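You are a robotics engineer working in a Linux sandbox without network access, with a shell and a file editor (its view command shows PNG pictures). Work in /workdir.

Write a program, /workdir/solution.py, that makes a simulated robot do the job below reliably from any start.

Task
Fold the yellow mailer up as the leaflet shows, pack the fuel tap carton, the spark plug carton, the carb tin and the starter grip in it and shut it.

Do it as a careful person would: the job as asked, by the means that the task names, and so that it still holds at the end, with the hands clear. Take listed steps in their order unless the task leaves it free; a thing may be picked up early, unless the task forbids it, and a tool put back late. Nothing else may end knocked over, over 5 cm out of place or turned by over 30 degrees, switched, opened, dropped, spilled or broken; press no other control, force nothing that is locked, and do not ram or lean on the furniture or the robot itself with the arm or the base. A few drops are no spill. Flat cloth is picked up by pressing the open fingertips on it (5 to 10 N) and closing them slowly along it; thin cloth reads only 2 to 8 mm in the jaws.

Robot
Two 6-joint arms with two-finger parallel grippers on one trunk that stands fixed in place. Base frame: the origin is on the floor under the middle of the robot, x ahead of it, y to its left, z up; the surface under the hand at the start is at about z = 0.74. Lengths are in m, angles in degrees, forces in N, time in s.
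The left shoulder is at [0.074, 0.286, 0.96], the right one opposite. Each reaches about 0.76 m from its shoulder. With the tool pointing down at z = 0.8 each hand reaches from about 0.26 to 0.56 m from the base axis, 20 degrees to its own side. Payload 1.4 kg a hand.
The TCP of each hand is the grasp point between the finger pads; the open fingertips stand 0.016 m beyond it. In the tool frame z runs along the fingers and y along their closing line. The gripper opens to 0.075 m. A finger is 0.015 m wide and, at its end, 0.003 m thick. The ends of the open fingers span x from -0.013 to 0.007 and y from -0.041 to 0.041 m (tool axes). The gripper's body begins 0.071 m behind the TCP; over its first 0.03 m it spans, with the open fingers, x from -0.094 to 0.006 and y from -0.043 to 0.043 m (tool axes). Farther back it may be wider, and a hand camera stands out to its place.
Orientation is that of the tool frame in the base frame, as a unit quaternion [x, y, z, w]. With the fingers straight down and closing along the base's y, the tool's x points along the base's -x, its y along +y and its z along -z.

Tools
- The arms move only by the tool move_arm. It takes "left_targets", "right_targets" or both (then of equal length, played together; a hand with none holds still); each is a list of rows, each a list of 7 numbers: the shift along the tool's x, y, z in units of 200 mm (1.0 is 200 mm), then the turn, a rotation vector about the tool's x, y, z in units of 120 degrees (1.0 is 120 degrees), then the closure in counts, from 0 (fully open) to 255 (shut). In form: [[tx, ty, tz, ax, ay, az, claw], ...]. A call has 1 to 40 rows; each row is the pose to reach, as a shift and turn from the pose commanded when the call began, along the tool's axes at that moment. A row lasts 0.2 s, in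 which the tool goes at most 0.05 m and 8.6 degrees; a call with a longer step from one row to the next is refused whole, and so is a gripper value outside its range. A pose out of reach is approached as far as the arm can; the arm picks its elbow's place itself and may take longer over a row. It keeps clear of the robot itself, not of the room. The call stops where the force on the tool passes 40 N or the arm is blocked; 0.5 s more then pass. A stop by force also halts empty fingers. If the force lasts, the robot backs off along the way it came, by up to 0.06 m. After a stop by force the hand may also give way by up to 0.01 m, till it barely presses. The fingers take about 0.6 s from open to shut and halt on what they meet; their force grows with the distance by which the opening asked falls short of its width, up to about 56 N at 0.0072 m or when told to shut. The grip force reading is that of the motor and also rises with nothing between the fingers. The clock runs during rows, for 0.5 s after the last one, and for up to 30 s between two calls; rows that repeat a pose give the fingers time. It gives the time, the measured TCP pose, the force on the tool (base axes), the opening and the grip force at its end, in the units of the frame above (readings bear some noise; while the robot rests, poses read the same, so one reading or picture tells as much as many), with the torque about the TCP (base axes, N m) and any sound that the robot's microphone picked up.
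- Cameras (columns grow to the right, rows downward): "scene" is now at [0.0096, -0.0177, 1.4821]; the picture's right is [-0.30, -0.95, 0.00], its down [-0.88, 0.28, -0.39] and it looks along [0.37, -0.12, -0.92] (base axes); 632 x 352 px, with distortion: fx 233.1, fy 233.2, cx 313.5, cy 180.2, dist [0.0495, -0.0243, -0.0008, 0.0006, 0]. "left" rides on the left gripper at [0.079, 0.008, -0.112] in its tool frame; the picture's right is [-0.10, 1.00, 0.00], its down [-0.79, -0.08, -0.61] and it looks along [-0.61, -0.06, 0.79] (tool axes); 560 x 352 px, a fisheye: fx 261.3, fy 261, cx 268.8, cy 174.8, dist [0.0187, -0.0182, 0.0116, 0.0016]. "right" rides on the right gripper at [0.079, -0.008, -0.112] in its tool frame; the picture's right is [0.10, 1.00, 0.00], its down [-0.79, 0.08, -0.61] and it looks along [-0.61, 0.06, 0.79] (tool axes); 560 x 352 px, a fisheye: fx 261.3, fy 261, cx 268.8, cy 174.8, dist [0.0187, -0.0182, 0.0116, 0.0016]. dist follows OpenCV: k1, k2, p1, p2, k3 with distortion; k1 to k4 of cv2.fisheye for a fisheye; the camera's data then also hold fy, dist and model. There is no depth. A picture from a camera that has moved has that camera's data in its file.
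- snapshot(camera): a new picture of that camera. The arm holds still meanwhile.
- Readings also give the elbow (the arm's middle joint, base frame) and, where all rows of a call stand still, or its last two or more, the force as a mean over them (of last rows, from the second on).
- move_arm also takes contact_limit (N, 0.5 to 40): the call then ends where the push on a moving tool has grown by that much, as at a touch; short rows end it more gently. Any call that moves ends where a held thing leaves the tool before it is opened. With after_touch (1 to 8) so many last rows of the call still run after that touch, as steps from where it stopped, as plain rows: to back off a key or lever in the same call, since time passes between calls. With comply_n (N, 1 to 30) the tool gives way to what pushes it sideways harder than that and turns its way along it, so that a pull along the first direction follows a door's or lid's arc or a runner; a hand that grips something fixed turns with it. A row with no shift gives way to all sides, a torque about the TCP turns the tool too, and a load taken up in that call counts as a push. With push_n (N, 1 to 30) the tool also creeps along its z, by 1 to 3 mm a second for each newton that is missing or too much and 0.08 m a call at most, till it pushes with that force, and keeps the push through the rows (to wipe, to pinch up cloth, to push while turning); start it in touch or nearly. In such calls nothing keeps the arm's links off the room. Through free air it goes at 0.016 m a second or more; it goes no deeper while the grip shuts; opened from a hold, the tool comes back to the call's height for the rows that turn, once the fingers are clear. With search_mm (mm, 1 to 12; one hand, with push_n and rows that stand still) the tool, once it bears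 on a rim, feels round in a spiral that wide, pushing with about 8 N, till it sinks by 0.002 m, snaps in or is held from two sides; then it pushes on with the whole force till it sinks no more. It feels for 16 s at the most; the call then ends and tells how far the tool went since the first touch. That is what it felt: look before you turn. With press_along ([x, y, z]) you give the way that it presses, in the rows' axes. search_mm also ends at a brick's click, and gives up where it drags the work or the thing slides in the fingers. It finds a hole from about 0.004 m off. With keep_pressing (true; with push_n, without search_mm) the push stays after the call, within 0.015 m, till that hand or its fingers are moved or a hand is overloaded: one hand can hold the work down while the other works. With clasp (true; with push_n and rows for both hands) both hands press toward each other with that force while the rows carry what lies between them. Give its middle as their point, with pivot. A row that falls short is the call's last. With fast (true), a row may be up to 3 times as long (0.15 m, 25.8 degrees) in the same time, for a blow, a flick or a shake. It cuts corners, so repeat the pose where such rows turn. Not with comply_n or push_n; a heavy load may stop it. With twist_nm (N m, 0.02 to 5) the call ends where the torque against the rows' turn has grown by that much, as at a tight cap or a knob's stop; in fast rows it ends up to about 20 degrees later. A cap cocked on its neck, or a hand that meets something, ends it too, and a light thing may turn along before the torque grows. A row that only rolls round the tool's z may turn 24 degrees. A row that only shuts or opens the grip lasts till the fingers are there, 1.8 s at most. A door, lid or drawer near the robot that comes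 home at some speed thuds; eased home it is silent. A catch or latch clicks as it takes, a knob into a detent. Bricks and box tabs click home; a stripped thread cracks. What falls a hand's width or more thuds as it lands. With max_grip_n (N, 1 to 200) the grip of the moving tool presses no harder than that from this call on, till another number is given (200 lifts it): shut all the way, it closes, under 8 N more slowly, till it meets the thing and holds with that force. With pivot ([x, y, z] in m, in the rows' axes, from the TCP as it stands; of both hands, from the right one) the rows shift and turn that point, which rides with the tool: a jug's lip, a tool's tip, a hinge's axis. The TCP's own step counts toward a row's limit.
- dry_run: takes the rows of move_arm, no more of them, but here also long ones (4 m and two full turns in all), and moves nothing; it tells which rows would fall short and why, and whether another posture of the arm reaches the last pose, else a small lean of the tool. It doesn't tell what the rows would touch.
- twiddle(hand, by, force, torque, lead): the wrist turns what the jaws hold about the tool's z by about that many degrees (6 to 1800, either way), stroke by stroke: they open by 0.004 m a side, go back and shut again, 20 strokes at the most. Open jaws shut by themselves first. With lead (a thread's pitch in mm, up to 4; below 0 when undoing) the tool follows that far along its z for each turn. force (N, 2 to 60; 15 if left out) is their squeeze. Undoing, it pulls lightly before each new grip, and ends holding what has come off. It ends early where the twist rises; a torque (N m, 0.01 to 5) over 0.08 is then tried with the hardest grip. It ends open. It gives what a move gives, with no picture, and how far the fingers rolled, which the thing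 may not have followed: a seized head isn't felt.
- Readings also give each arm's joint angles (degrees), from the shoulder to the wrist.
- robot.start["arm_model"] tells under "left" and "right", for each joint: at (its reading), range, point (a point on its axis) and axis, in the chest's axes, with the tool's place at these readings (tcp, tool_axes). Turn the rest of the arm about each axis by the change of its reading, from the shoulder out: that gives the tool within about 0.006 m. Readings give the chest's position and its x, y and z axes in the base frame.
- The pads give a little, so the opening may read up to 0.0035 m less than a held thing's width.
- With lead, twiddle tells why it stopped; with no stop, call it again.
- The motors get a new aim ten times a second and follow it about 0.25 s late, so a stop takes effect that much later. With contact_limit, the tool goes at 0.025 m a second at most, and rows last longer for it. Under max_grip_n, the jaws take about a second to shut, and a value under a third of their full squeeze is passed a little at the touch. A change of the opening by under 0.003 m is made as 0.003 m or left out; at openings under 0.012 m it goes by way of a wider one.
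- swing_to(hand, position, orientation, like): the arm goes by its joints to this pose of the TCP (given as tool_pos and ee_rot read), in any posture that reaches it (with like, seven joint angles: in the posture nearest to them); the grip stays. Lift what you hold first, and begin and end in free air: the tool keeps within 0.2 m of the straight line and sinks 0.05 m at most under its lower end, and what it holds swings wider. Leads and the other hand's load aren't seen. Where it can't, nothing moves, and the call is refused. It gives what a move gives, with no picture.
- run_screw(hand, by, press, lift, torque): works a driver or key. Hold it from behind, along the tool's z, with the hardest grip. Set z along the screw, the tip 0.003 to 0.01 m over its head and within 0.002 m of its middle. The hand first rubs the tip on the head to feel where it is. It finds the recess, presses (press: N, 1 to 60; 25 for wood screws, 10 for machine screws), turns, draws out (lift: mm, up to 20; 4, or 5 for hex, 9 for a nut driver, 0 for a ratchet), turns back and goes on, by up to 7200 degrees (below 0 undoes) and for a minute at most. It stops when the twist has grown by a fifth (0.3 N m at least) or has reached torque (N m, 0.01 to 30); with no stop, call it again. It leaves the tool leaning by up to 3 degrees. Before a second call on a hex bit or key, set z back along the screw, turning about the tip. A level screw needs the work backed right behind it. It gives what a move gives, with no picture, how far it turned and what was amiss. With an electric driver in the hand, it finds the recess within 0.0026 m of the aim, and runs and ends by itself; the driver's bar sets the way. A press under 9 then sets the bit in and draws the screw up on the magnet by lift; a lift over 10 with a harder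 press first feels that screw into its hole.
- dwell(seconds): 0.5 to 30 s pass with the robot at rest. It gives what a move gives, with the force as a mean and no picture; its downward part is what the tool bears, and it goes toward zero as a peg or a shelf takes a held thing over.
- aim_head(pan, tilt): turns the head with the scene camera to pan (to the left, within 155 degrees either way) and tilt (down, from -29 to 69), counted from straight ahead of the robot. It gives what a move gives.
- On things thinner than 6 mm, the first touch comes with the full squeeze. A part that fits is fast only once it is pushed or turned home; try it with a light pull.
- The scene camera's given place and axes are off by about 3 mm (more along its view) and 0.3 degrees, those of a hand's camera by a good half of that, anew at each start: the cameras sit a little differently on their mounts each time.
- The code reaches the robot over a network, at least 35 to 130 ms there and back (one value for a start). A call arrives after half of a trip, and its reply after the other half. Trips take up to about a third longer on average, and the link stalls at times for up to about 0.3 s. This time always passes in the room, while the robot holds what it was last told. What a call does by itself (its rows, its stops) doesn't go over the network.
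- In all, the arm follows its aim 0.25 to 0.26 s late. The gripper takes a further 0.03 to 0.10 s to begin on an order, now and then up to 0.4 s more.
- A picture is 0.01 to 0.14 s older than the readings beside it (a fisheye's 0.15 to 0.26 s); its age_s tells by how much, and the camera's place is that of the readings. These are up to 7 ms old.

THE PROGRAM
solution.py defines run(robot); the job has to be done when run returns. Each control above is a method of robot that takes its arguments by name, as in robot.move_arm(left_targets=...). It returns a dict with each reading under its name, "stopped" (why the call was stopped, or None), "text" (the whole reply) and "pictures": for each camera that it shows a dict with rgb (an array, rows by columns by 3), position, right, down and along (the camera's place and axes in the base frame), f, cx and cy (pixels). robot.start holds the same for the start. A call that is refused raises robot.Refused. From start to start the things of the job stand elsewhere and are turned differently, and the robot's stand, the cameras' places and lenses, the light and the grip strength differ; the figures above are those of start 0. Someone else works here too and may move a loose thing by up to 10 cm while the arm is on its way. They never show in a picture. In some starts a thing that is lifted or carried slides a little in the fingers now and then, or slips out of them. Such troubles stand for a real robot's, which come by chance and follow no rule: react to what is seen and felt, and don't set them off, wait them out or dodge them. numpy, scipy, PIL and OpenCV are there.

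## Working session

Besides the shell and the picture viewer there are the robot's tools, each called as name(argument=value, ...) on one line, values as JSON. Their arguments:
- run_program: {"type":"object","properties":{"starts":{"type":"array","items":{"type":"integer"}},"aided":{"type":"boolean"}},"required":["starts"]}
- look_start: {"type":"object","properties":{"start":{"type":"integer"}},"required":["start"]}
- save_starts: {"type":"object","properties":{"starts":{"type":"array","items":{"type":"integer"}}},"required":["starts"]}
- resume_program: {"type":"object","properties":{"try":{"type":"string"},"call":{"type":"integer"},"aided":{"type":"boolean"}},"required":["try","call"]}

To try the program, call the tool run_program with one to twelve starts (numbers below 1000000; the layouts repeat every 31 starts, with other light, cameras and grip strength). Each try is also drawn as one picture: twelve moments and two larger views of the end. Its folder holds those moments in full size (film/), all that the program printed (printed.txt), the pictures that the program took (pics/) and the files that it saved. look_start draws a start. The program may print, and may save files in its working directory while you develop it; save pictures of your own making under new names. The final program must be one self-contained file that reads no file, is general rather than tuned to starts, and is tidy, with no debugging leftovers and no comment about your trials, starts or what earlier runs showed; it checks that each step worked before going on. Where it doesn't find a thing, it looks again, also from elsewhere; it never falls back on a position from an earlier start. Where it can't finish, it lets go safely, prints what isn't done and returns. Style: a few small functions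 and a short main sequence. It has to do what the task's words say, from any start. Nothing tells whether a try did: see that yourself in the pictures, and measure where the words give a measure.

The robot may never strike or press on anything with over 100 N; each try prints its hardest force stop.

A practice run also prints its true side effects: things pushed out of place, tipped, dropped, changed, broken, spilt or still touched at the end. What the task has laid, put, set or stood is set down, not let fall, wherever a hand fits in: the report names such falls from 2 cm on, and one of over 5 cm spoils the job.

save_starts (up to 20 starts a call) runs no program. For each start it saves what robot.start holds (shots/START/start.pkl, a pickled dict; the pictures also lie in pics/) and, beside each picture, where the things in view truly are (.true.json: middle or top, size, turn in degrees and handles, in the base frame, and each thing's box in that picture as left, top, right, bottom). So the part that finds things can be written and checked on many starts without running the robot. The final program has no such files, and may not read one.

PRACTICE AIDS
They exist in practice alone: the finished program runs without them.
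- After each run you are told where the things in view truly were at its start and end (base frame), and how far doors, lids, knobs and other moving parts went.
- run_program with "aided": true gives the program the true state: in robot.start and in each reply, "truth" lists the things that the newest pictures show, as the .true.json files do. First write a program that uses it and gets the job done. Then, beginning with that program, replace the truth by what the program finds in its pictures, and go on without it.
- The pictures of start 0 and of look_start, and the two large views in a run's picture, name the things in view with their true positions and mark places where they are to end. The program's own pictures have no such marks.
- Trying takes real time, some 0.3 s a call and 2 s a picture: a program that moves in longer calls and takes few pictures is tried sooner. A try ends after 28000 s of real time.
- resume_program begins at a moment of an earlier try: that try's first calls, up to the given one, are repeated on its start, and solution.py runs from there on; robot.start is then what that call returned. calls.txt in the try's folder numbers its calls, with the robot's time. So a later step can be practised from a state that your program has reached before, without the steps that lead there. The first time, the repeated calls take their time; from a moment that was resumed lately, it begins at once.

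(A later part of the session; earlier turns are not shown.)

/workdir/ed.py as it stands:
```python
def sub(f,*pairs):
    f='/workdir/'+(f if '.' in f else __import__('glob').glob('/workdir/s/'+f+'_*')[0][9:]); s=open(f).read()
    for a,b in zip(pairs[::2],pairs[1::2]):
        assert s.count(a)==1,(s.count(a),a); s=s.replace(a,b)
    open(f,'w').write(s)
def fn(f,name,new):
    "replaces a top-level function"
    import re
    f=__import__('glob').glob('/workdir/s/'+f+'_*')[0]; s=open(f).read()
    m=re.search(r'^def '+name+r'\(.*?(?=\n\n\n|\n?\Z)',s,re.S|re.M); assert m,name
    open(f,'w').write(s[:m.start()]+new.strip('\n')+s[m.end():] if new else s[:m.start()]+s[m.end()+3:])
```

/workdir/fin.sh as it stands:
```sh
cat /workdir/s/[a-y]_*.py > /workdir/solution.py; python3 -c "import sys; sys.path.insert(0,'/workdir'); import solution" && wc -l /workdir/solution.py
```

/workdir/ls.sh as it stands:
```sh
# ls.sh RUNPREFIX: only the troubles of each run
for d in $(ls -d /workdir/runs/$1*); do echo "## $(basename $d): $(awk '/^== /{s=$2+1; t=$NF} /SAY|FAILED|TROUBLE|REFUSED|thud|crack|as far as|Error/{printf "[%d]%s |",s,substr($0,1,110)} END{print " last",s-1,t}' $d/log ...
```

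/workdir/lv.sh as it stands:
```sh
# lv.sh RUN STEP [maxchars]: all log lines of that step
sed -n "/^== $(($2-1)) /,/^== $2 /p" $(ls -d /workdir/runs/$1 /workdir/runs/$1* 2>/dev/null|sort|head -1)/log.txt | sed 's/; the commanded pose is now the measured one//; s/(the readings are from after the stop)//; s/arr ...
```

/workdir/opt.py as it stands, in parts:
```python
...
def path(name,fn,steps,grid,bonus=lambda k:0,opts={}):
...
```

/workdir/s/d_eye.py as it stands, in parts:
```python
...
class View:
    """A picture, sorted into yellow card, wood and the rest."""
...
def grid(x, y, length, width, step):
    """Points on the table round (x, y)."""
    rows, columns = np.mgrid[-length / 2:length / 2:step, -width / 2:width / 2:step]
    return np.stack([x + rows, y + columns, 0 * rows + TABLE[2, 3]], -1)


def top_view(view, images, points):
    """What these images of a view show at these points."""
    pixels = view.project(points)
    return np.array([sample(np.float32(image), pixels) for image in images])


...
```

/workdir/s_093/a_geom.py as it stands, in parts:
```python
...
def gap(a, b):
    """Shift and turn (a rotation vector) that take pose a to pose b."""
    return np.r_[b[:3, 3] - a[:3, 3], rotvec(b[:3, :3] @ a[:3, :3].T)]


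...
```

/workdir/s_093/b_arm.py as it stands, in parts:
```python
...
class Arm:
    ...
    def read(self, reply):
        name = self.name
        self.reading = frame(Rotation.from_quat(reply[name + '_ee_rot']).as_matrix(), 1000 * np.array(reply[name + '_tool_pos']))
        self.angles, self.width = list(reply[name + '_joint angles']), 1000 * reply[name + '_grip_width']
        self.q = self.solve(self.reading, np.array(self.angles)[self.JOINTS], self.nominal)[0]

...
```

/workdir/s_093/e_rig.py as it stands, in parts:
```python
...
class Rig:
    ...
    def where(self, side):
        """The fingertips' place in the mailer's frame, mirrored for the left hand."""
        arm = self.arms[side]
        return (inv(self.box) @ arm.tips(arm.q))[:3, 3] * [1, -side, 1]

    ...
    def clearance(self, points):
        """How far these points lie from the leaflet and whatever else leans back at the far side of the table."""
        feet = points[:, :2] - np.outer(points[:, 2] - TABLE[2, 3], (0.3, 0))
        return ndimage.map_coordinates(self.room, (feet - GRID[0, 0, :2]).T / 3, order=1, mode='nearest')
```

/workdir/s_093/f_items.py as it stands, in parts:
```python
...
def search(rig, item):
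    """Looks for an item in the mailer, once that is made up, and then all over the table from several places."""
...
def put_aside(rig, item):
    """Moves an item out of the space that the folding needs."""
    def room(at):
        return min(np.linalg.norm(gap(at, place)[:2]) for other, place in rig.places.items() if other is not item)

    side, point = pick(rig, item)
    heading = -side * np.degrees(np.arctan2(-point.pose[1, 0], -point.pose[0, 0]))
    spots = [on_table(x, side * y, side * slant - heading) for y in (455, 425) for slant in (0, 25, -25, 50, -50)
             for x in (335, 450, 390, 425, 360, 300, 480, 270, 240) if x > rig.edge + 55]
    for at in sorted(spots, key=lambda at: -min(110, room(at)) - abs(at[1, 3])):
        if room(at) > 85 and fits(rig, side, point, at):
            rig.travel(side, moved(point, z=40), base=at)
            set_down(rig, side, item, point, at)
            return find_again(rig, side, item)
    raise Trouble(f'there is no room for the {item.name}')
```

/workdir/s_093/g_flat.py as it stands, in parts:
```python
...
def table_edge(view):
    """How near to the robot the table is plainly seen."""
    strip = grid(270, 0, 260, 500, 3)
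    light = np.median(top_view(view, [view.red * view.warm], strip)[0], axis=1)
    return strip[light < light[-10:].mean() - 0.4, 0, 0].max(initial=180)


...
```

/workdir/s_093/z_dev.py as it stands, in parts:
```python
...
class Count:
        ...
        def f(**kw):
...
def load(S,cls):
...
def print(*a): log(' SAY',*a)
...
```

```bash
cd /workdir; sh ls.sh 095; grep -v "^  \." runs/095_start3027/log.txt | tr -s ' ' | tr '\n' '|' | cut -c1-2500; echo; for s in 3019 3015; do sh lv.sh 095_start$s 22 1800; done
```

```text
## 095_start3015:  last 22 t1292
## 095_start3019:  last 22 t1287
## 095_start3027: [1] SAY there is no room for the carb tin |[1] SAY there is no room for the carb tin |[1] SAY there is no room for the carb tin |[1] SAY there is no room for the carb tin |[1]TROUBLE make room | last 0 t44
 spot 54 fuel 0.64 [422 -413 138] err[-2 1 3]| spot 54 carb 0.50 [549 -286 0] err[-1 1 -48]| spot 54 start 0.70 [582 200 -66] err[1 -2 -4]| spot 54 spark 0.68 [306 288 96] err[0 0 0]|gauge [ 0.7 0.5 -0.2]| look0 c54 [412 -60 1] err[0 0 0] mis0.01|edge 287 work [418 0 0]|== 0 survey c55 t44| spot 58 spark 0.84 [306 286 96] err[-2 2 0]| fits [450 455 180] True| spot 70 spark 0.83 [452 454 180] err[-2 -3 0]| spot 73 carb 0.86 [554 -288 0] err[-2 6 -48]| SAY there is no room for the carb tin| look1 c91 [412 -61 1] err[0 0 0] mis0.01| spot 94 carb 0.87 [554 -287 0] err[-4 5 -48]| SAY there is no room for the carb tin| look2 c112 [412 -61 1] err[0 0 0] mis0.01| spot 115 carb 0.87 [551 -286 0] err[-3 4 -48]| SAY there is no room for the carb tin| look3 c133 [412 -61 1] err[0 0 0] mis0.01| spot 136 carb 0.86 [552 -285 0] err[-4 4 -48]| SAY there is no room for the carb tin| look4 c154 [412 -61 1] err[0 0 0] mis0.01|TROUBLE make room|

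552 R [91 38 235]e[2 0 4] w 68|553 R [55 38 221]e[5 0 3] w 68|554 R [18 38 197]e[6 0 4] w 68|555 R [2 38 182]e[5 0 4] w 68|556 R [-11 38 165]e[2 0 2] w 68|557 R [-26 38 141]e[2 0 7] w 65|559 L [74 -40 1]e[2 -1 -3] w 0|560 R [-31 38 88]e[-7 0 -4] w 39|561 R [-57 38 75]e[0 -6 -8] w 70|562 L [84 -170 70]e[-1 1 0] w 0|563 R [-58 38 64]e[0 -9 -3] w 70|565 R [-58 38 136]e[0 -2 -4] w 70|566 R [-42 0 66]e[-1 1 2] w 0|567 R [-42 0 66]e[-1 -4 -1] w 0|569 R [-42 0 135]e[-1 -1 -4] w 0| look36 c575 [412 0 -1] err[0 0 0] mis0.02 lid=89/91 tuck=94 Lw=92/97|

584 R [94 38 238]e[2 1 1] w 69|585 R [55 38 221]e[4 1 1] w 68|586 R [18 38 197]e[7 0 4] w 68|587 R [2 38 182]e[5 0 3] w 68|588 R [-11 38 165]e[4 0 4] w 68|589 R [-26 38 141]e[5 1 8] w 66|591 L [74 -40 1]e[2 -3 -3] w 0|592 R [-31 38 88]e[-5 -2 -2] w 40|593 R [-57 38 75]e[1 -5 -8] w 70|594 L [84 -170 70]e[1 3 4] w 0|595 R [-58 38 64]e[-1 -9 -6] w 70|597 R [-58 38 136]e[1 -1 -4] w 70|598 R [-42 0 66]e[0 2 2] w 21|599 R [-42 0 66]e[-2 -4 -4] w 0|601 R [-42 0 135]e[0 -1 -3] w 0| look37 c607 [417 36 1] err[1 -1 0] mis0.02 lid=88/91 tuck=94 Rw=92/98|
```

```bash
cd /workdir; python3 - <<'E'
import glob,cv2,numpy as np
def first(d,n=2):
    F=sorted(glob.glob(f'{d}/pics/*_scene.png'),key=lambda f:int(f.split('/')[-1].split('_')[0])); return cv2.imread(F[n])
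cv2.imwrite('v/a.png',cv2.resize(np.hstack([first('runs/095_start3027'),first('runs/084_start20')]),None,fx=1.3,fy=1.3,interpolation=cv2.INTER_CUBIC))
E
grep -h "^edge" runs/08[458]*/log.txt runs/095*/log.txt | awk '{printf "%s ",$2}'
```

```text
159 227 230 194 197 205 230 224 194 224 197 194 230 197 227 175 221 138 209 227 222 197 159 275 197 191 192 188 180 218 160 230 287 
```

View /workdir/v/a.png

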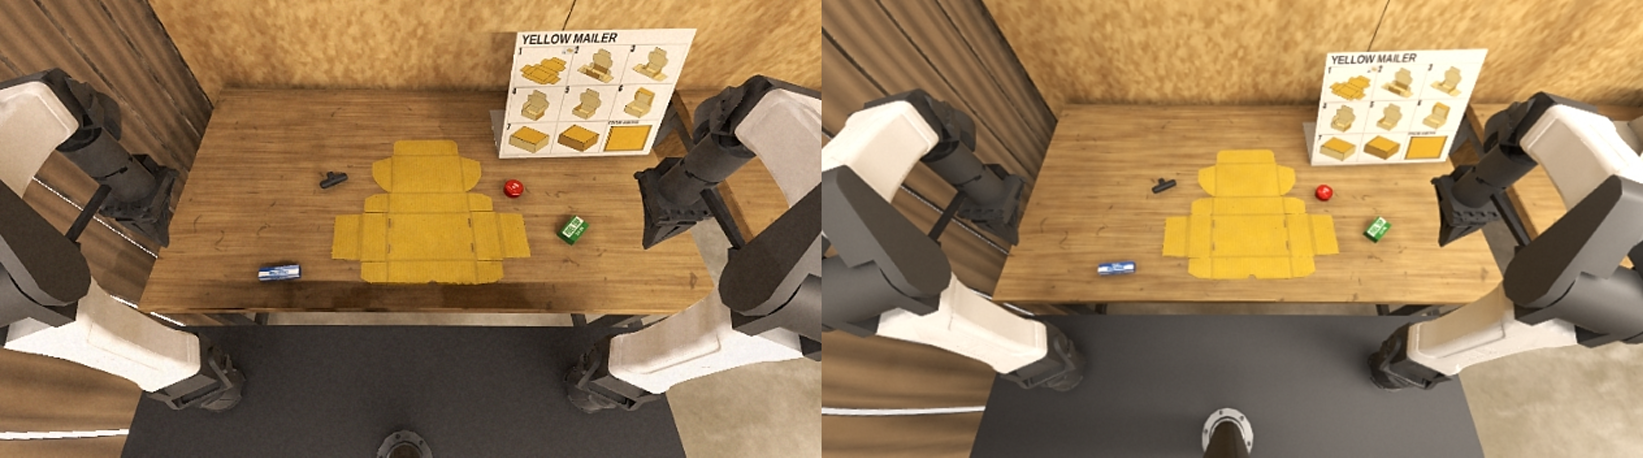

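```bash
cd /workdir; cat > edge.py <<'E'
"edge.py: the table's edge from the first survey picture of all runs"
import sys,glob,json,cv2,numpy as np,re,collections
exec(''.join(open(f).read() for f in sorted(glob.glob('/workdir/s/[a-y]_*.py'))))
def views():
    seen=set()
    for d in sorted(glob.glob('/workdir/runs/0[789]*')+glob.glob('/workdir/runs/1*'))[::-1]:
        m=re.search(r'start(\d+)$',d); F=sorted(glob.glob(f'{d}/pics/*_scene.png'),key=lambda f:int(f.split('/')[-1].split('_')[0]))
        if not m or m[1] in seen or len(F)<12 or int(F[2].split('/')[-1][:3])>9: continue
        seen.add(m[1]); p=json.load(open(F[2][:-4]+'.json')); p['rgb']=cv2.imread(F[2])[...,::-1]
        yield int(m[1]),View(p)
if __name__=='__main__':
    R=collections.defaultdict(list)
    for k,v in views(): R[k%31].append(round(table_edge(v)))
    for k in sorted(R): print(k,R[k],end=' | ')
E
python3 edge.py; python3 - <<'E'
import sys; sys.path.insert(0,'/workdir')
from edge import *
import edge
V=sorted(views(),key=lambda kv:(kv[0]%31,kv[0])); T=[]
for k,v in V:
    g=grid(230,0,200,500,2)
    im=np.uint8(top_view(v,v.picture['rgb'].transpose(2,0,1)[::-1],g)).transpose(1,2,0)[::-1,::-2].copy()
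    cv2.putText(im,f'{k%31}:{k}',(2,14),0,0.45,(255,255,255),1); T.append(im)
T+=[0*T[0]]*(-len(T)%12)
cv2.imwrite('/workdir/v/a.png',np.vstack([np.hstack(T[i:i+12]) for i in range(0,len(T),12)]))
E
```

```text
0 [191, 188, 191] | 1 [275, 275, 275] | 2 [191, 191] | 3 [194, 194] | 4 [197, 194, 191, 197] | 5 [197, 194, 224, 194] | 6 [194, 188] | 7 [194, 197] | 8 [191, 194, 191] | 9 [191, 191] | 10 [230] | 11 [227] | 12 [227, 221, 221] | 13 [185, 194] | 14 [200, 197] | 15 [293, 284] | 16 [203, 194] | 17 [200, 197, 194, 296] | 18 [227, 230, 227] | 19 [221] | 20 [287, 227] | 21 [221, 224] | 22 [191] | 23 [221] | 24 [233, 191, 188, 191, 182] | 25 [188, 224, 218, 221] | 26 [188, 188] | 27 [191, 212] | 28 [224] | 29 [227] | 30 [191, 185, 197] | 
```

View /workdir/v/a.png

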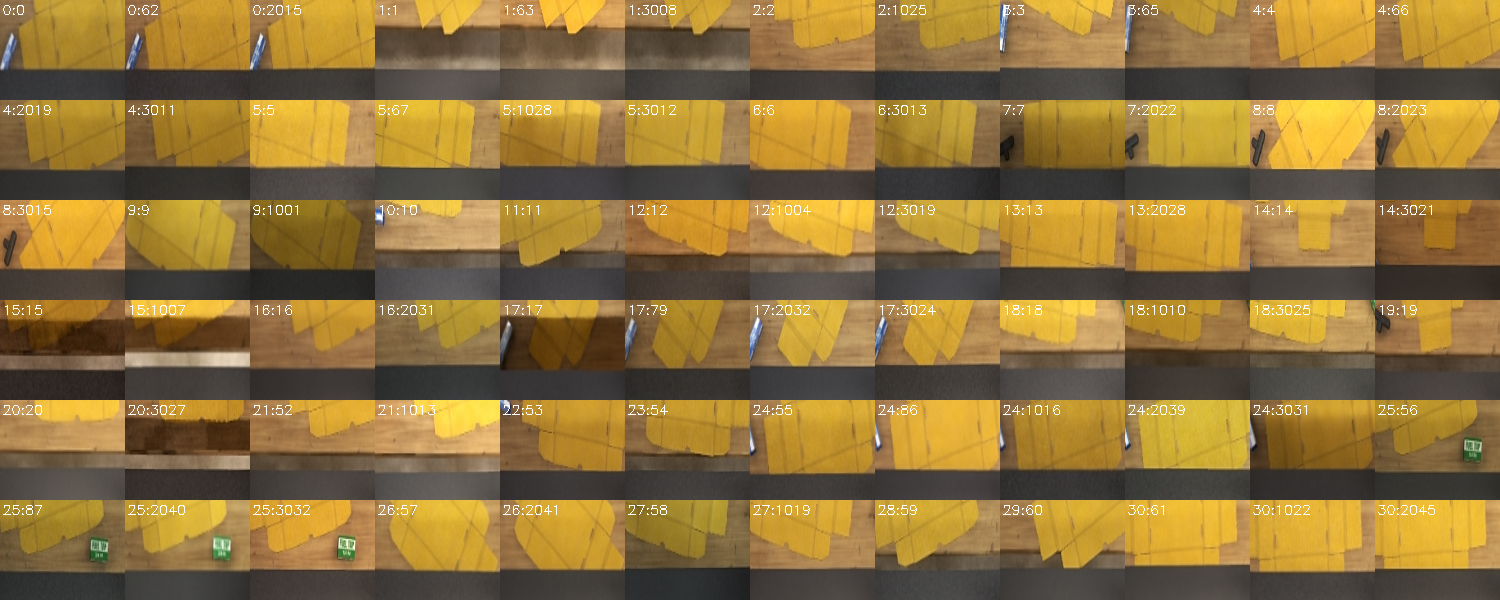

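```bash
cd /workdir; python3 - <<'E'
import sys; sys.path.insert(0,'/workdir')
from edge import *
np.set_printoptions(linewidth=250)
V=dict(views())
print('x    ',np.arange(170,330,6))
for k in (1,63,3008,15,1007,17,3027,20,1010,18,3025,10,12,52,3031,56,0):
    v=V[k]; g=grid(280,0,220,900,3)
    w=top_view(v,[v.red-v.blue],g)[0]; y=top_view(v,[v.yellow],g)[0]
    w=np.nanmedian(np.where(y<0.05,w,np.nan),axis=1); ref=np.median(w[-12:])
    print(f'{k:5d}',np.int32(100*w/ref)[:54:2],round(ref,2))
E
```

```text
x     [170 176 182 188 194 200 206 212 218 224 230 236 242 248 254 260 266 272 278 284 290 296 302 308 314 320 326]
    1 [ 13  13  15  27  37  43  45  49  51  55  57  57  57  57  58  64  79 107  97  92  92  91  93  94  93  95  95] 0.75
   63 [ 23  23  24  33  45  51  52  54  57  59  60  60  61  60  60  61  73 100  97  94  95  95  95  95  96  96  96] 0.86
 3008 [ 11  11  14  27  37  42  43  44  47  50  51  51  51  52  52  55  76 105  92  93  94  92  94  94  93  95  96] 0.76
   15 [ 29  28  32  44  44  48  48  51  74 112 132 121 117 118 120 118 116 110 106 110 105  96  97  98  99  98  98] 0.89
 1007 [ 16  17  17  21  32  33  36  36  39  57 101 137 143 139 138 140 138 138 131 126 127 109  96  94  94  94  96] 0.75
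   17 [  5   5  17  73 127 140 141 138 133 135 136 132 132 132 131 127 129 127 128 123 126 110  96  93  95  99 101] 0.7
 3027 [ 24  24  24  40  42  48  47  48  64  96 115 113 109 109 109 109 109 112 109 106 103  93  95  96  99  97  97] 0.86
   20 [ 16  16  17  22  38  53  57  59  67 102  92  94  94  94  96  95  96  97  99 101  98  92  91  91  94  94  93] 0.76
 1010 [ 23  24  23  25  36  51  60  63  68  95 103  92  96  97  96  95  96  97  98  97  99  98  94  95  97  98  97] 0.85
   18 [ 10  10  11  20  41  54  57  60  75 110  96  93  97  97  96  95  95  97  98  98  97  97  94  93  95  96  96] 0.69
 3025 [ 11  12  11  15  33  47  49  50  64 107  93  95  97  96  97  96  97  99  97  99  98  96  95  94  98  97  97] 0.73
   10 [  1   1   1   6  28  46  50  52  67 101  99  87  93  93  94  93  95  95  96  93  92  91  90  90  94  94  93] 0.63
   12 [ 29  29  34  49  65  66  66  78 108  97  94  96  96  97  97  98 100  99  99 100  99  95  96  97  95  95  95] 0.93
   52 [ 17  17  21  36  52  56  56  61  90 102  91  96  96  98  98  98  99  99 100  99 100  98  98 100 101  98 101] 0.8
 3031 [ 11  12  14  54  87  99 100 102  99  99 102 101 101 101  99  99  99  98  99  98  97 100  98  95  92  96  97] 0.79
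   56 [12 13 45 75 90 90 92 93 92 92 91 92 92 93 93 93 95 93 93 93 97 97 93 92 94 95 95] 0.77
    0 [-5 -5  3 50 78 90 92 93 92 91 94 94 95 95 96 97 94 95 97 96 97 98 95 93 93 97 98] 0.63
```

```bash
cd /workdir; python3 - <<'E'
from ed import *
fn('g','table_edge','''
def table_edge(view):
    """How near to the robot the table is seen. Its wood is deeper in colour than the floor, in shadow too."""
    strip = grid(270, 0, 260, 800, 3)
    depth = np.percentile(top_view(view, [view.red - view.blue], strip)[0], 30, axis=1)
    return strip[depth < 0.78 * np.median(depth[-20:]), 0, 0].max(initial=180) + 6
''')
E
python3 edge.py
```

```text
0 [200, 197, 200] | 1 [272, 272, 272] | 2 [197, 197] | 3 [203, 200] | 4 [203, 200, 197, 200] | 5 [209, 200, 203, 203] | 6 [200, 194] | 7 [203, 197] | 8 [197, 200, 197] | 9 [197, 197] | 10 [227] | 11 [227] | 12 [224, 218, 218] | 13 [194, 200] | 14 [206, 206] | 15 [233, 224] | 16 [209, 200] | 17 [209, 206, 200, 194] | 18 [224, 227, 224] | 19 [218] | 20 [224, 227] | 21 [218, 221] | 22 [194] | 23 [221] | 24 [197, 200, 197, 197, 188] | 25 [200, 197, 197, 194] | 26 [197, 197] | 27 [200, 200] | 28 [221] | 29 [224] | 30 [200, 194, 206] | 
```

```bash
cd /workdir; python3 - <<'E'
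from ed import *
sub('g',".max(initial=180) + 6",".max(initial=180) + 3")
sub('f',"""        return min(np.linalg.norm(gap(at, place)[:2]) for other, place in rig.places.items() if other is not item)
""","""        others = [np.linalg.norm(gap(at, place)[:2]) for other, place in rig.places.items() if other is not item]
        return min(*others, rig.clearance(at[None, :3, 3])[0] + 25)
""",
"for y in (455, 425) for slant in (0, 25, -25, 50, -50)\n             for x in (335, 450, 390, 425, 360, 300, 480, 270, 240) if x > rig.edge + 55]",
"for y in (455, 425, 495) for slant in (0, 25, -25, 50, -50)\n             for x in (335, 450, 390, 425, 360, 300, 480, 270, 510, 540) if x > rig.edge + 50]",
"key=lambda at: -min(110, room(at)) - abs(at[1, 3])","key=lambda at: abs(abs(at[1, 3]) - 455) - min(110, room(at))")
E
python3 aside.py 2>&1 | cut -c1-150 | grep -v "min115" ; python3 aside.py | grep -o ">\[[0-9 -]*\]" | sort | uniq -c; python3 mc.py 310 100 | cut -c1-220
```

```text
4 e191 min90 fuel[436 -376]p15>[335 -455] carb[201 -364]p-15>[425 -455] spar[306 308]p15>[335 455] star[459 170]p15>[450 455] |
20 e287 min90 spar[306 288]p15>[450 455] carb[549 -286]p15>[540 -455] star[582 200]p15>[360 455] |
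21 e230 min93 spar[496 280]p15>[335 455] star[606 124]p15l15>[450 455] |
29 e222 min109 star[446 280]p15>[335 455] spar[620 139]p42>[450 455] |
      1 >[300 -455]
      1 >[300 455]
     22 >[335 -455]
     27 >[335 455]
      1 >[360 455]
      2 >[425 -455]
     22 >[450 -455]
     28 >[450 455]
      1 >[480 455]
      1 >[510 455]
      2 >[540 -455]
3 fail of 310
52 L21 e230 spar[497 277]p15>[335 455] the starter grip is out of reach
153 L29 e222 star[443 280]p15>[335 455] the spark plug carton is out of reach
300 L21 e230 spar[495 280]p15>[335 455] the starter grip is out of reach
```

```bash
cd /workdir; sh fin.sh; cp solution.py sol_096.py
```

```text
1680 /workdir/solution.py
```

run_program(starts=[4030,4032,4033,4037,4039,4040,4041,4043,4045,4046,4049,4051])

```text
start 4030: the program ran to its end; ended at 1352 s after 650 calls; force stops 0; side effects: none; picture: runs/096_start4030/film.png
truly, at the start (base frame, m): yellow mailer middle [0.275, -0.074, 0.741], turned -75.0 degrees; fuel tap carton middle [0.272, -0.419, 0.751], turned -132.0 degrees; yellow mailer inside top [0.279, -0.073, 0.743], turned -75.0 degrees; spark plug carton middle [0.213, 0.213, 0.751], turned -33.0 degrees; carb tin middle [0.365, -0.356, 0.749], turned -113.0 degrees; starter grip middle [0.441, 0.219, 0.749], turned 50.0 degrees; yellow mailer left outer wall middle [0.239, 0.062, 0.741], turned to 0.0 degrees (shut 90.0, open 0.0); yellow mailer right wall top middle [0.319, -0.243, 0.741], turned to 0.0 degrees (shut 90.0, open 0.0); yellow mailer right inner wall middle [0.328, -0.276, 0.741], turned to 0.0 degrees (shut 90.0, open 0.0); yellow mailer right outer wall middle [0.31, -0.209, 0.741], turned to 0.0 degrees (shut 90.0, open 0.0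); yellow mailer left wall top middle [0.23, 0.095, 0.741], turned to 0.0 degrees (shut 90.0, open 0.0); yellow mailer left back ear middle [0.334, 0.081, 0.741], turned to 0.0 degrees (shut 90.0, open 0.0); yellow mailer left inner wall middle [0.222, 0.129, 0.741], turned to 0.0 degrees (shut 90.0, open 0.0); yellow mailer right front ear middle [0.215, -0.229, 0.741], turned to -0.0 degrees (shut 90.0, open 0.0); yellow mailer left front ear middle [0.147, 0.032, 0.741], turned to -0.0 degrees (shut 90.0, open 0.0); yellow mailer right back ear middle [0.403, -0.18, 0.741], turned to 0.0 degrees (shut 90.0, open 0.0)
truly, at the end (base frame, m): yellow mailer right wall top middle [0.405, -0.075, 0.805], turned to 85.2 degrees (shut 90.0, open 0.0); yellow mailer left wall top middle [0.404, 0.135, 0.805], turned to 81.8 degrees (shut 90.0, open 0.0); yellow mailer right outer wall middle [0.405, -0.079, 0.773], turned to 89.6 degrees (shut 90.0, open 0.0); yellow mailer right lid wing middle [0.404, -0.064, 0.779], turned to 97.2 degrees (shut 90.0, open 0.0); yellow mailer left outer wall middle [0.404, 0.138, 0.773], turned to 89.6 degrees (shut 90.0, open 0.0); yellow mailer left lid wing middle [0.404, 0.124, 0.779], turned to 98.3 degrees (shut 90.0, open 0.0); yellow mailer right inner wall middle [0.405, -0.071, 0.774], turned to 94.1 degrees (shut 90.0, open 0.0); yellow mailer left inner wall middle [0.404, 0.131, 0.774], turned to 97.5 degrees (shut 90.0, open 0.0); yellow mailer lid middle [0.405, 0.03, 0.802], turned to 90.9 degrees (shut 90.0, open 0.0); yellow mailer back wall middle [0.47, 0.03, 0.773], turned to 91.2 degrees (shut 90.0, open 0.0); yellow mailer front wall middle [0.338, 0.03, 0.773], turned to 89.2 degrees (shut 90.0, open 0.0);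 mailer leaflet middle [0.64, -0.425, 0.873], turned -91.0 degrees
truly, parts that move: yellow mailer left outer wall turns from 90 (shut) to 0 (open) degrees: 0 at the start, -5.4 to 90.5 on the way, 89.6 at the end; yellow mailer right wall top turns from 90 (shut) to 0 (open) degrees: 0 at the start, -0.8 to 99.1 on the way, 85.2 at the end; yellow mailer right inner wall turns from 90 (shut) to 0 (open) degrees: 0 at the start, 0 to 104.4 on the way, 94.1 at the end; yellow mailer right outer wall turns from 90 (shut) to 0 (open) degrees: 0 at the start, -0.1 to 90.8 on the way, 89.6 at the end; yellow mailer left wall top turns from 90 (shut) to 0 (open) degrees: 0 at the start, -0.2 to 99.1 on the way, 81.8 at the end; yellow mailer left back ear turns from 90 (shut) to 0 (open) degrees: 0 at the start, -27.9 to 157.2 on the way, 89.6 at the end; yellow mailer left inner wall turns from 90 (shut) to 0 (open) degrees: 0 at the start, 0 to 109.6 on the way, 97.5 at the end; yellow mailer right front ear turns from 90 (shut) to 0 (open) degrees: -0 at the start, -0 to 172 on the way, 89.6 at the end
the starter grip slipped out of the fingers
The mailer is folded, packed and shut.

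start 4032: the program ran to its end; ended at 1271 s after 592 calls; force stops 0; side effects: none; picture: runs/096_start4032/film.png
truly, at the start (base frame, m): yellow mailer middle [0.373, -0.084, 0.741], turned -84.0 degrees; fuel tap carton middle [0.281, -0.361, 0.751], turned 70.0 degrees; yellow mailer inside top [0.377, -0.084, 0.743], turned -84.0 degrees; spark plug carton middle [0.504, 0.267, 0.751], turned 80.0 degrees; carb tin middle [0.51, -0.311, 0.749], turned -6.0 degrees; starter grip middle [0.5, 0.134, 0.749], turned -55.0 degrees; yellow mailer right front ear middle [0.292, -0.229, 0.741], turned to -0.0 degrees (shut 90.0, open 0.0); yellow mailer right outer wall middle [0.389, -0.223, 0.741], turned to 0.0 degrees (shut 90.0, open 0.0); yellow mailer right wall top middle [0.392, -0.258, 0.741], turned to 0.0 degrees (shut 90.0, open 0.0); yellow mailer right inner wall middle [0.396, -0.292, 0.741], turned to 0.0 degrees (shut 90.0, open 0.0); yellow mailer front wall middle [0.276, -0.095, 0.741], turned to 0.0 degrees (shut 90.0, open 0.0); yellow mailer right back ear middle [0.484, -0.208, 0.741], turned to 0.0 degrees (shut 90.0, open 0.0); yellow mailer back wall middle [0.471, -0.074, 0.741], turned to -0.0 degrees (shut 90.0, open 0.0); yellow mailer right lid wing middle [0.581, -0.183, 0.741], turned to 0.0 degrees (shut 90.0, open 0.0); yellow mailer left front ear middle [0.262, 0.039, 0.741], turned to -0.0 degrees (shut 90.0, open 0.0); yellow mailer left outer wall middle [0.358, 0.055, 0.741], turned to 0.0 degrees (shut 90.0, open 0.0)
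truly, at the end (base frame, m): yellow mailer left wall top middle [0.409, 0.103, 0.805], turned to 82.5 degrees (shut 90.0, open 0.0); yellow mailer right wall top middle [0.414, -0.108, 0.805], turned to 82.8 degrees (shut 90.0, open 0.0); yellow mailer left outer wall middle [0.409, 0.106, 0.773], turned to 89.6 degrees (shut 90.0, open 0.0); yellow mailer left lid wing middle [0.409, 0.092, 0.779], turned to 96.3 degrees (shut 90.0, open 0.0); yellow mailer right outer wall middle [0.414, -0.111, 0.773], turned to 89.6 degrees (shut 90.0, open 0.0); yellow mailer right lid wing middle [0.414, -0.097, 0.779], turned to 97.4 degrees (shut 90.0, open 0.0); yellow mailer left inner wall middle [0.409, 0.099, 0.774], turned to 96.8 degrees (shut 90.0, open 0.0); yellow mailer right inner wall middle [0.414, -0.104, 0.774], turned to 96.5 degrees (shut 90.0, open 0.0); yellow mailer lid middle [0.412, -0.003, 0.802], turned to 90.9 degrees (shut 90.0, open 0.0); yellow mailer back wall middle [0.477, -0.001, 0.773], turned to 91.1 degrees (shut 90.0, open 0.0); yellow mailer front wall middle [0.345, -0.004, 0.773], turned to 89.3 degrees (shut 90.0, open 0.0); mailer leaflet middle [0.693, -0.466, 0.873], turned -100.0 degrees
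truly, parts that move: yellow mailer right front ear turns from 90 (shut) to 0 (open) degrees: -0 at the start, -0 to 172 on the way, 89.6 at the end; yellow mailer right outer wall turns from 90 (shut) to 0 (open) degrees: 0 at the start, 0 to 90.8 on the way, 89.6 at the end; yellow mailer right wall top turns from 90 (shut) to 0 (open) degrees: 0 at the start, -0.7 to 99.1 on the way, 82.8 at the end; yellow mailer right inner wall turns from 90 (shut) to 0 (open) degrees: 0 at the start, 0 to 109.9 on the way, 96.5 at the end; yellow mailer front wall turns from 90 (shut) to 0 (open) degrees: 0 at the start, 0 to 92.1 on the way, 89.3 at the end; yellow mailer right back ear turns from 90 (shut) to 0 (open) degrees: 0 at the start, -27.1 to 154 on the way, 89.6 at the end; yellow mailer back wall turns from 90 (shut) to 0 (open) degrees: -0 at the start, -6.3 to 147.2 on the way, 91.1 at the end; yellow mailer right lid wing turns from 90 (shut) to 0 (open) degrees: 0 at the start, 0 to 170 on the way, 97.4 at the end
The mailer is folded, packed and shut.

start 4033: the program ran to its end; ended at 1252 s after 569 calls; force stops 0; side effects: none; picture: runs/096_start4033/film.png
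truly, at the start (base frame, m): yellow mailer middle [0.414, 0.027, 0.741], turned -107.0 degrees; fuel tap carton middle [0.448, -0.223, 0.751], turned -123.0 degrees; yellow mailer inside top [0.418, 0.025, 0.743], turned -107.0 degrees; spark plug carton middle [0.263, 0.239, 0.751], turned 169.0 degrees; carb tin middle [0.449, -0.455, 0.749], turned -157.0 degrees; starter grip middle [0.363, 0.335, 0.749], turned 174.0 degrees; yellow mailer left front ear middle [0.36, 0.183, 0.741], turned to -0.0 degrees (shut 90.0, open 0.0); yellow mailer left outer wall middle [0.454, 0.161, 0.741], turned to 0.0 degrees (shut 90.0, open 0.0); yellow mailer left wall top middle [0.464, 0.194, 0.741], turned to 0.0 degrees (shut 90.0, open 0.0); yellow mailer front wall middle [0.32, 0.055, 0.741], turned to 0.0 degrees (shut 90.0, open 0.0); yellow mailer left inner wall middle [0.474, 0.227, 0.741], turned to 0.0 degrees (shut 90.0, open 0.0); yellow mailer left back ear middle [0.545, 0.128, 0.741], turned to 0.0 degrees (shut 90.0, open 0.0); yellow mailer back wall middle [0.508, -0.001, 0.741], turned to -0.0 degrees (shut 90.0, open 0.0); yellow mailer right front ear middle [0.282, -0.075, 0.741], turned to -0.0 degrees (shut 90.0, open 0.0); yellow mailer right outer wall middle [0.374, -0.108, 0.741], turned to 0.0 degrees (shut 90.0, open 0.0); yellow mailer left lid wing middle [0.636, 0.086, 0.741], turned to 0.0 degrees (shut 90.0, open 0.0)
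truly, at the end (base frame, m): yellow mailer left wall top middle [0.412, 0.097, 0.805], turned to 82.7 degrees (shut 90.0, open 0.0); yellow mailer right wall top middle [0.416, -0.113, 0.805], turned to 84.6 degrees (shut 90.0, open 0.0); yellow mailer left outer wall middle [0.412, 0.1, 0.773], turned to 89.6 degrees (shut 90.0, open 0.0); yellow mailer left lid wing middle [0.412, 0.086, 0.779], turned to 97.4 degrees (shut 90.0, open 0.0); yellow mailer left inner wall middle [0.412, 0.093, 0.774], turned to 96.6 degrees (shut 90.0, open 0.0); yellow mailer right outer wall middle [0.416, -0.117, 0.773], turned to 89.6 degrees (shut 90.0, open 0.0); yellow mailer right lid wing middle [0.416, -0.103, 0.779], turned to 95.3 degrees (shut 90.0, open 0.0); yellow mailer right inner wall middle [0.416, -0.11, 0.774], turned to 94.7 degrees (shut 90.0, open 0.0); yellow mailer lid middle [0.415, -0.008, 0.802], turned to 91.0 degrees (shut 90.0, open 0.0); yellow mailer back wall middle [0.48, -0.007, 0.773], turned to 91.0 degrees (shut 90.0, open 0.0); yellow mailer front wall middle [0.347, -0.009, 0.773], turned to 89.3 degrees (shut 90.0, open 0.0); mailer leaflet middle [0.738, -0.405, 0.873], turned -100.0 degrees
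truly, parts that move: yellow mailer left front ear turns from 90 (shut) to 0 (open) degrees: -0 at the start, -0 to 171.2 on the way, 89.6 at the end; yellow mailer left outer wall turns from 90 (shut) to 0 (open) degrees: 0 at the start, -5.5 to 90.5 on the way, 89.6 at the end; yellow mailer left wall top turns from 90 (shut) to 0 (open) degrees: 0 at the start, -0.2 to 99.1 on the way, 82.7 at the end; yellow mailer front wall turns from 90 (shut) to 0 (open) degrees: 0 at the start, 0 to 92.1 on the way, 89.3 at the end; yellow mailer left inner wall turns from 90 (shut) to 0 (open) degrees: 0 at the start, 0 to 110.9 on the way, 96.6 at the end; yellow mailer left back ear turns from 90 (shut) to 0 (open) degrees: 0 at the start, -24.5 to 156.2 on the way, 89.6 at the end; yellow mailer back wall turns from 90 (shut) to 0 (open) degrees: -0 at the start, -6.1 to 146.3 on the way, 91 at the end; yellow mailer right front ear turns from 90 (shut) to 0 (open) degrees: -0 at the start, -0 to 171.9 on the way, 89.6 at the end
The mailer is folded, packed and shut.

start 4037: the program ran to its end; ended at 1348 s after 617 calls; force stops 0; side effects: none; picture: runs/096_start4037/film.png
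truly, at the start (base frame, m): yellow mailer middle [0.259, -0.087, 0.741], turned -89.0 degrees; fuel tap carton middle [0.256, -0.384, 0.751], turned -179.0 degrees; yellow mailer inside top [0.263, -0.086, 0.743], turned -89.0 degrees; spark plug carton middle [0.405, 0.243, 0.751], turned 92.0 degrees; carb tin middle [0.391, -0.38, 0.749], turned 128.0 degrees; starter grip middle [0.223, 0.223, 0.749], turned -69.0 degrees; yellow mailer left outer wall middle [0.258, 0.053, 0.741], turned to 0.0 degrees (shut 90.0, open 0.0); yellow mailer right wall top middle [0.262, -0.261, 0.741], turned to 0.0 degrees (shut 90.0, open 0.0); yellow mailer left wall top middle [0.257, 0.088, 0.741], turned to 0.0 degrees (shut 90.0, open 0.0); yellow mailer right outer wall middle [0.261, -0.227, 0.741], turned to 0.0 degrees (shut 90.0, open 0.0); yellow mailer right back ear middle [0.358, -0.22, 0.741], turned to 0.0 degrees (shut 90.0, open 0.0); yellow mailer right inner wall middle [0.262, -0.296, 0.741], turned to 0.0 degrees (shut 90.0, open 0.0); yellow mailer left back ear middle [0.355, 0.049, 0.741], turned to 0.0 degrees (shut 90.0, open 0.0); yellow mailer left inner wall middle [0.257, 0.123, 0.741], turned to 0.0 degrees (shut 90.0, open 0.0); yellow mailer left front ear middle [0.161, 0.047, 0.741], turned to -0.0 degrees (shut 90.0, open 0.0); yellow mailer back wall middle [0.358, -0.085, 0.741], turned to -0.0 degrees (shut 90.0, open 0.0)
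truly, at the end (base frame, m): yellow mailer right wall top middle [0.416, -0.06, 0.805], turned to 84.3 degrees (shut 90.0, open 0.0); yellow mailer left wall top middle [0.409, 0.15, 0.805], turned to 81.9 degrees (shut 90.0, open 0.0); yellow mailer right lid wing middle [0.415, -0.051, 0.779], turned to 92.7 degrees (shut 90.0, open 0.0); yellow mailer right outer wall middle [0.416, -0.064, 0.773], turned to 89.6 degrees (shut 90.0, open 0.0); yellow mailer left outer wall middle [0.409, 0.153, 0.773], turned to 89.6 degrees (shut 90.0, open 0.0); yellow mailer left lid wing middle [0.409, 0.14, 0.779], turned to 94.8 degrees (shut 90.0, open 0.0); yellow mailer right inner wall middle [0.416, -0.057, 0.774], turned to 95.0 degrees (shut 90.0, open 0.0); yellow mailer left inner wall middle [0.409, 0.146, 0.774], turned to 97.4 degrees (shut 90.0, open 0.0); yellow mailer lid middle [0.413, 0.045, 0.802], turned to 91.0 degrees (shut 90.0, open 0.0); yellow mailer back wall middle [0.478, 0.047, 0.773], turned to 91.1 degrees (shut 90.0, open 0.0); yellow mailer front wall middle [0.346, 0.042, 0.773], turned to 89.3 degrees (shut 90.0, open 0.0); mailer leaflet middle [0.657, -0.399, 0.873], turned -90.0 degrees
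truly, parts that move: yellow mailer left outer wall turns from 90 (shut) to 0 (open) degrees: 0 at the start, -5.3 to 90.5 on the way, 89.6 at the end; yellow mailer right wall top turns from 90 (shut) to 0 (open) degrees: 0 at the start, -0.8 to 99 on the way, 84.3 at the end; yellow mailer left wall top turns from 90 (shut) to 0 (open) degrees: 0 at the start, -0.2 to 99.3 on the way, 81.9 at the end; yellow mailer right outer wall turns from 90 (shut) to 0 (open) degrees: 0 at the start, 0 to 90.8 on the way, 89.6 at the end; yellow mailer right back ear turns from 90 (shut) to 0 (open) degrees: 0 at the start, -30.3 to 149.3 on the way, 89.6 at the end; yellow mailer right inner wall turns from 90 (shut) to 0 (open) degrees: 0 at the start, 0 to 111 on the way, 95 at the end; yellow mailer left back ear turns from 90 (shut) to 0 (open) degrees: 0 at the start, -30.5 to 155.7 on the way, 89.6 at the end; yellow mailer left inner wall turns from 90 (shut) to 0 (open) degrees: 0 at the start, 0 to 108.4 on the way, 97.4 at the end
The mailer is folded, packed and shut.

start 4039: the program ran to its end; ended at 1291 s after 590 calls; force stops 0; side effects: none; picture: runs/096_start4039/film.png
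truly, at the start (base frame, m): yellow mailer middle [0.309, 0.054, 0.741], turned -111.0 degrees; fuel tap carton middle [0.511, -0.297, 0.751], turned 41.0 degrees; yellow mailer inside top [0.312, 0.053, 0.743], turned -111.0 degrees; spark plug carton middle [0.562, 0.196, 0.751], turned 87.0 degrees; carb tin middle [0.298, -0.351, 0.749], turned -40.0 degrees; starter grip middle [0.421, 0.362, 0.749], turned -117.0 degrees; yellow mailer left outer wall middle [0.358, 0.185, 0.741], turned to 0.0 degrees (shut 90.0, open 0.0); yellow mailer left wall top middle [0.37, 0.218, 0.741], turned to 0.0 degrees (shut 90.0, open 0.0); yellow mailer left inner wall middle [0.382, 0.25, 0.741], turned to 0.0 degrees (shut 90.0, open 0.0); yellow mailer left back ear middle [0.447, 0.146, 0.741], turned to 0.0 degrees (shut 90.0, open 0.0); yellow mailer left front ear middle [0.265, 0.214, 0.741], turned to -0.0 degrees (shut 90.0, open 0.0); yellow mailer back wall middle [0.4, 0.019, 0.741], turned to -0.0 degrees (shut 90.0, open 0.0); yellow mailer front wall middle [0.217, 0.088, 0.741], turned to 0.0 degrees (shut 90.0, open 0.0); yellow mailer right back ear middle [0.352, -0.106, 0.741], turned to 0.0 degrees (shut 90.0, open 0.0); yellow mailer right wall top middle [0.247, -0.11, 0.741], turned to 0.0 degrees (shut 90.0, open 0.0); yellow mailer right inner wall middle [0.235, -0.142, 0.741], turned to 0.0 degrees (shut 90.0, open 0.0)
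truly, at the end (base frame, m): yellow mailer left wall top middle [0.418, 0.102, 0.805], turned to 82.8 degrees (shut 90.0, open 0.0); yellow mailer right wall top middle [0.425, -0.108, 0.805], turned to 83.8 degrees (shut 90.0, open 0.0); yellow mailer left outer wall middle [0.418, 0.105, 0.773], turned to 89.6 degrees (shut 90.0, open 0.0); yellow mailer left lid wing middle [0.418, 0.091, 0.779], turned to 95.2 degrees (shut 90.0, open 0.0); yellow mailer left inner wall middle [0.418, 0.098, 0.774], turned to 96.5 degrees (shut 90.0, open 0.0); yellow mailer right lid wing middle [0.425, -0.101, 0.779], turned to 89.1 degrees (shut 90.0, open 0.0); yellow mailer right outer wall middle [0.425, -0.112, 0.773], turned to 89.6 degrees (shut 90.0, open 0.0); yellow mailer right inner wall middle [0.425, -0.105, 0.774], turned to 95.5 degrees (shut 90.0, open 0.0); yellow mailer lid middle [0.422, -0.003, 0.802], turned to 90.9 degrees (shut 90.0, open 0.0); yellow mailer back wall middle [0.487, -0.001, 0.773], turned to 91.1 degrees (shut 90.0, open 0.0); yellow mailer front wall middle [0.355, -0.006, 0.773], turned to 89.3 degrees (shut 90.0, open 0.0); mailer leaflet middle [0.691, -0.403, 0.873], turned -98.0 degrees
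truly, parts that move: yellow mailer left outer wall turns from 90 (shut) to 0 (open) degrees: 0 at the start, -5.4 to 90.4 on the way, 89.6 at the end; yellow mailer left wall top turns from 90 (shut) to 0 (open) degrees: 0 at the start, -0.2 to 99.3 on the way, 82.8 at the end; yellow mailer left inner wall turns from 90 (shut) to 0 (open) degrees: 0 at the start, 0 to 106.3 on the way, 96.5 at the end; yellow mailer left back ear turns from 90 (shut) to 0 (open) degrees: 0 at the start, -22.9 to 152.1 on the way, 89.6 at the end; yellow mailer left front ear turns from 90 (shut) to 0 (open) degrees: -0 at the start, -0 to 172 on the way, 89.6 at the end; yellow mailer back wall turns from 90 (shut) to 0 (open) degrees: -0 at the start, -5.6 to 145.7 on the way, 91.1 at the end; yellow mailer front wall turns from 90 (shut) to 0 (open) degrees: 0 at the start, 0 to 92 on the way, 89.3 at the end; yellow mailer right back ear turns from 90 (shut) to 0 (open) degrees: 0 at the start, -22.7 to 152.1 on the way, 89.6 at the end
The mailer is folded, packed and shut.

start 4040: the program ran to its end; ended at 1267 s after 574 calls; force stops 0; side effects: none; picture: runs/096_start4040/film.png
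truly, at the start (base frame, m): yellow mailer middle [0.432, 0.057, 0.741], turned -97.0 degrees; fuel tap carton middle [0.48, -0.389, 0.751], turned 64.0 degrees; yellow mailer inside top [0.436, 0.056, 0.743], turned -97.0 degrees; spark plug carton middle [0.29, 0.252, 0.751], turned 82.0 degrees; carb tin middle [0.57, -0.251, 0.749], turned -8.0 degrees; starter grip middle [0.578, 0.271, 0.749], turned -131.0 degrees; yellow mailer left front ear middle [0.353, 0.202, 0.741], turned to -0.0 degrees (shut 90.0, open 0.0); yellow mailer front wall middle [0.335, 0.069, 0.741], turned to 0.0 degrees (shut 90.0, open 0.0); yellow mailer right front ear middle [0.319, -0.065, 0.741], turned to -0.0 degrees (shut 90.0, open 0.0); yellow mailer right inner wall middle [0.406, -0.151, 0.741], turned to 0.0 degrees (shut 90.0, open 0.0); yellow mailer left outer wall middle [0.45, 0.195, 0.741], turned to 0.0 degrees (shut 90.0, open 0.0); yellow mailer right wall top middle [0.41, -0.117, 0.741], turned to 0.0 degrees (shut 90.0, open 0.0); yellow mailer right outer wall middle [0.415, -0.082, 0.741], turned to 0.0 degrees (shut 90.0, open 0.0); yellow mailer left wall top middle [0.454, 0.23, 0.741], turned to 0.0 degrees (shut 90.0, open 0.0); yellow mailer left inner wall middle [0.458, 0.264, 0.741], turned to 0.0 degrees (shut 90.0, open 0.0); yellow mailer right back ear middle [0.511, -0.089, 0.741], turned to 0.0 degrees (shut 90.0, open 0.0)
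truly, at the end (base frame, m): yellow mailer left wall top middle [0.408, 0.1, 0.805], turned to 80.9 degrees (shut 90.0, open 0.0); yellow mailer right wall top middle [0.412, -0.11, 0.805], turned to 85.5 degrees (shut 90.0, open 0.0); yellow mailer left outer wall middle [0.408, 0.104, 0.773], turned to 89.6 degrees (shut 90.0, open 0.0); yellow mailer left lid wing middle [0.408, 0.089, 0.779], turned to 96.9 degrees (shut 90.0, open 0.0); yellow mailer left inner wall middle [0.408, 0.096, 0.775], turned to 98.4 degrees (shut 90.0, open 0.0); yellow mailer right outer wall middle [0.412, -0.113, 0.773], turned to 89.6 degrees (shut 90.0, open 0.0); yellow mailer right lid wing middle [0.411, -0.099, 0.779], turned to 97.5 degrees (shut 90.0, open 0.0); yellow mailer right inner wall middle [0.412, -0.106, 0.774], turned to 93.8 degrees (shut 90.0, open 0.0); yellow mailer lid middle [0.41, -0.005, 0.802], turned to 90.9 degrees (shut 90.0, open 0.0); yellow mailer back wall middle [0.476, -0.004, 0.773], turned to 91.1 degrees (shut 90.0, open 0.0); yellow mailer front wall middle [0.343, -0.006, 0.773], turned to 89.2 degrees (shut 90.0, open 0.0); mailer leaflet middle [0.769, -0.358, 0.873], turned -92.0 degrees
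truly, parts that move: yellow mailer left front ear turns from 90 (shut) to 0 (open) degrees: -0 at the start, -0 to 168.4 on the way, 89.6 at the end; yellow mailer front wall turns from 90 (shut) to 0 (open) degrees: 0 at the start, 0 to 92.1 on the way, 89.2 at the end; yellow mailer right front ear turns from 90 (shut) to 0 (open) degrees: -0 at the start, -0 to 169 on the way, 89.6 at the end; yellow mailer right inner wall turns from 90 (shut) to 0 (open) degrees: 0 at the start, 0 to 99.4 on the way, 93.8 at the end; yellow mailer left outer wall turns from 90 (shut) to 0 (open) degrees: 0 at the start, -5.5 to 90.5 on the way, 89.6 at the end; yellow mailer right wall top turns from 90 (shut) to 0 (open) degrees: 0 at the start, -0.7 to 99.1 on the way, 85.5 at the end; yellow mailer right outer wall turns from 90 (shut) to 0 (open) degrees: 0 at the start, -0.1 to 90.7 on the way, 89.6 at the end; yellow mailer left wall top turns from 90 (shut) to 0 (open) degrees: 0 at the start, -0.2 to 99.1 on the way, 80.9 at the end
The mailer is folded, packed and shut.

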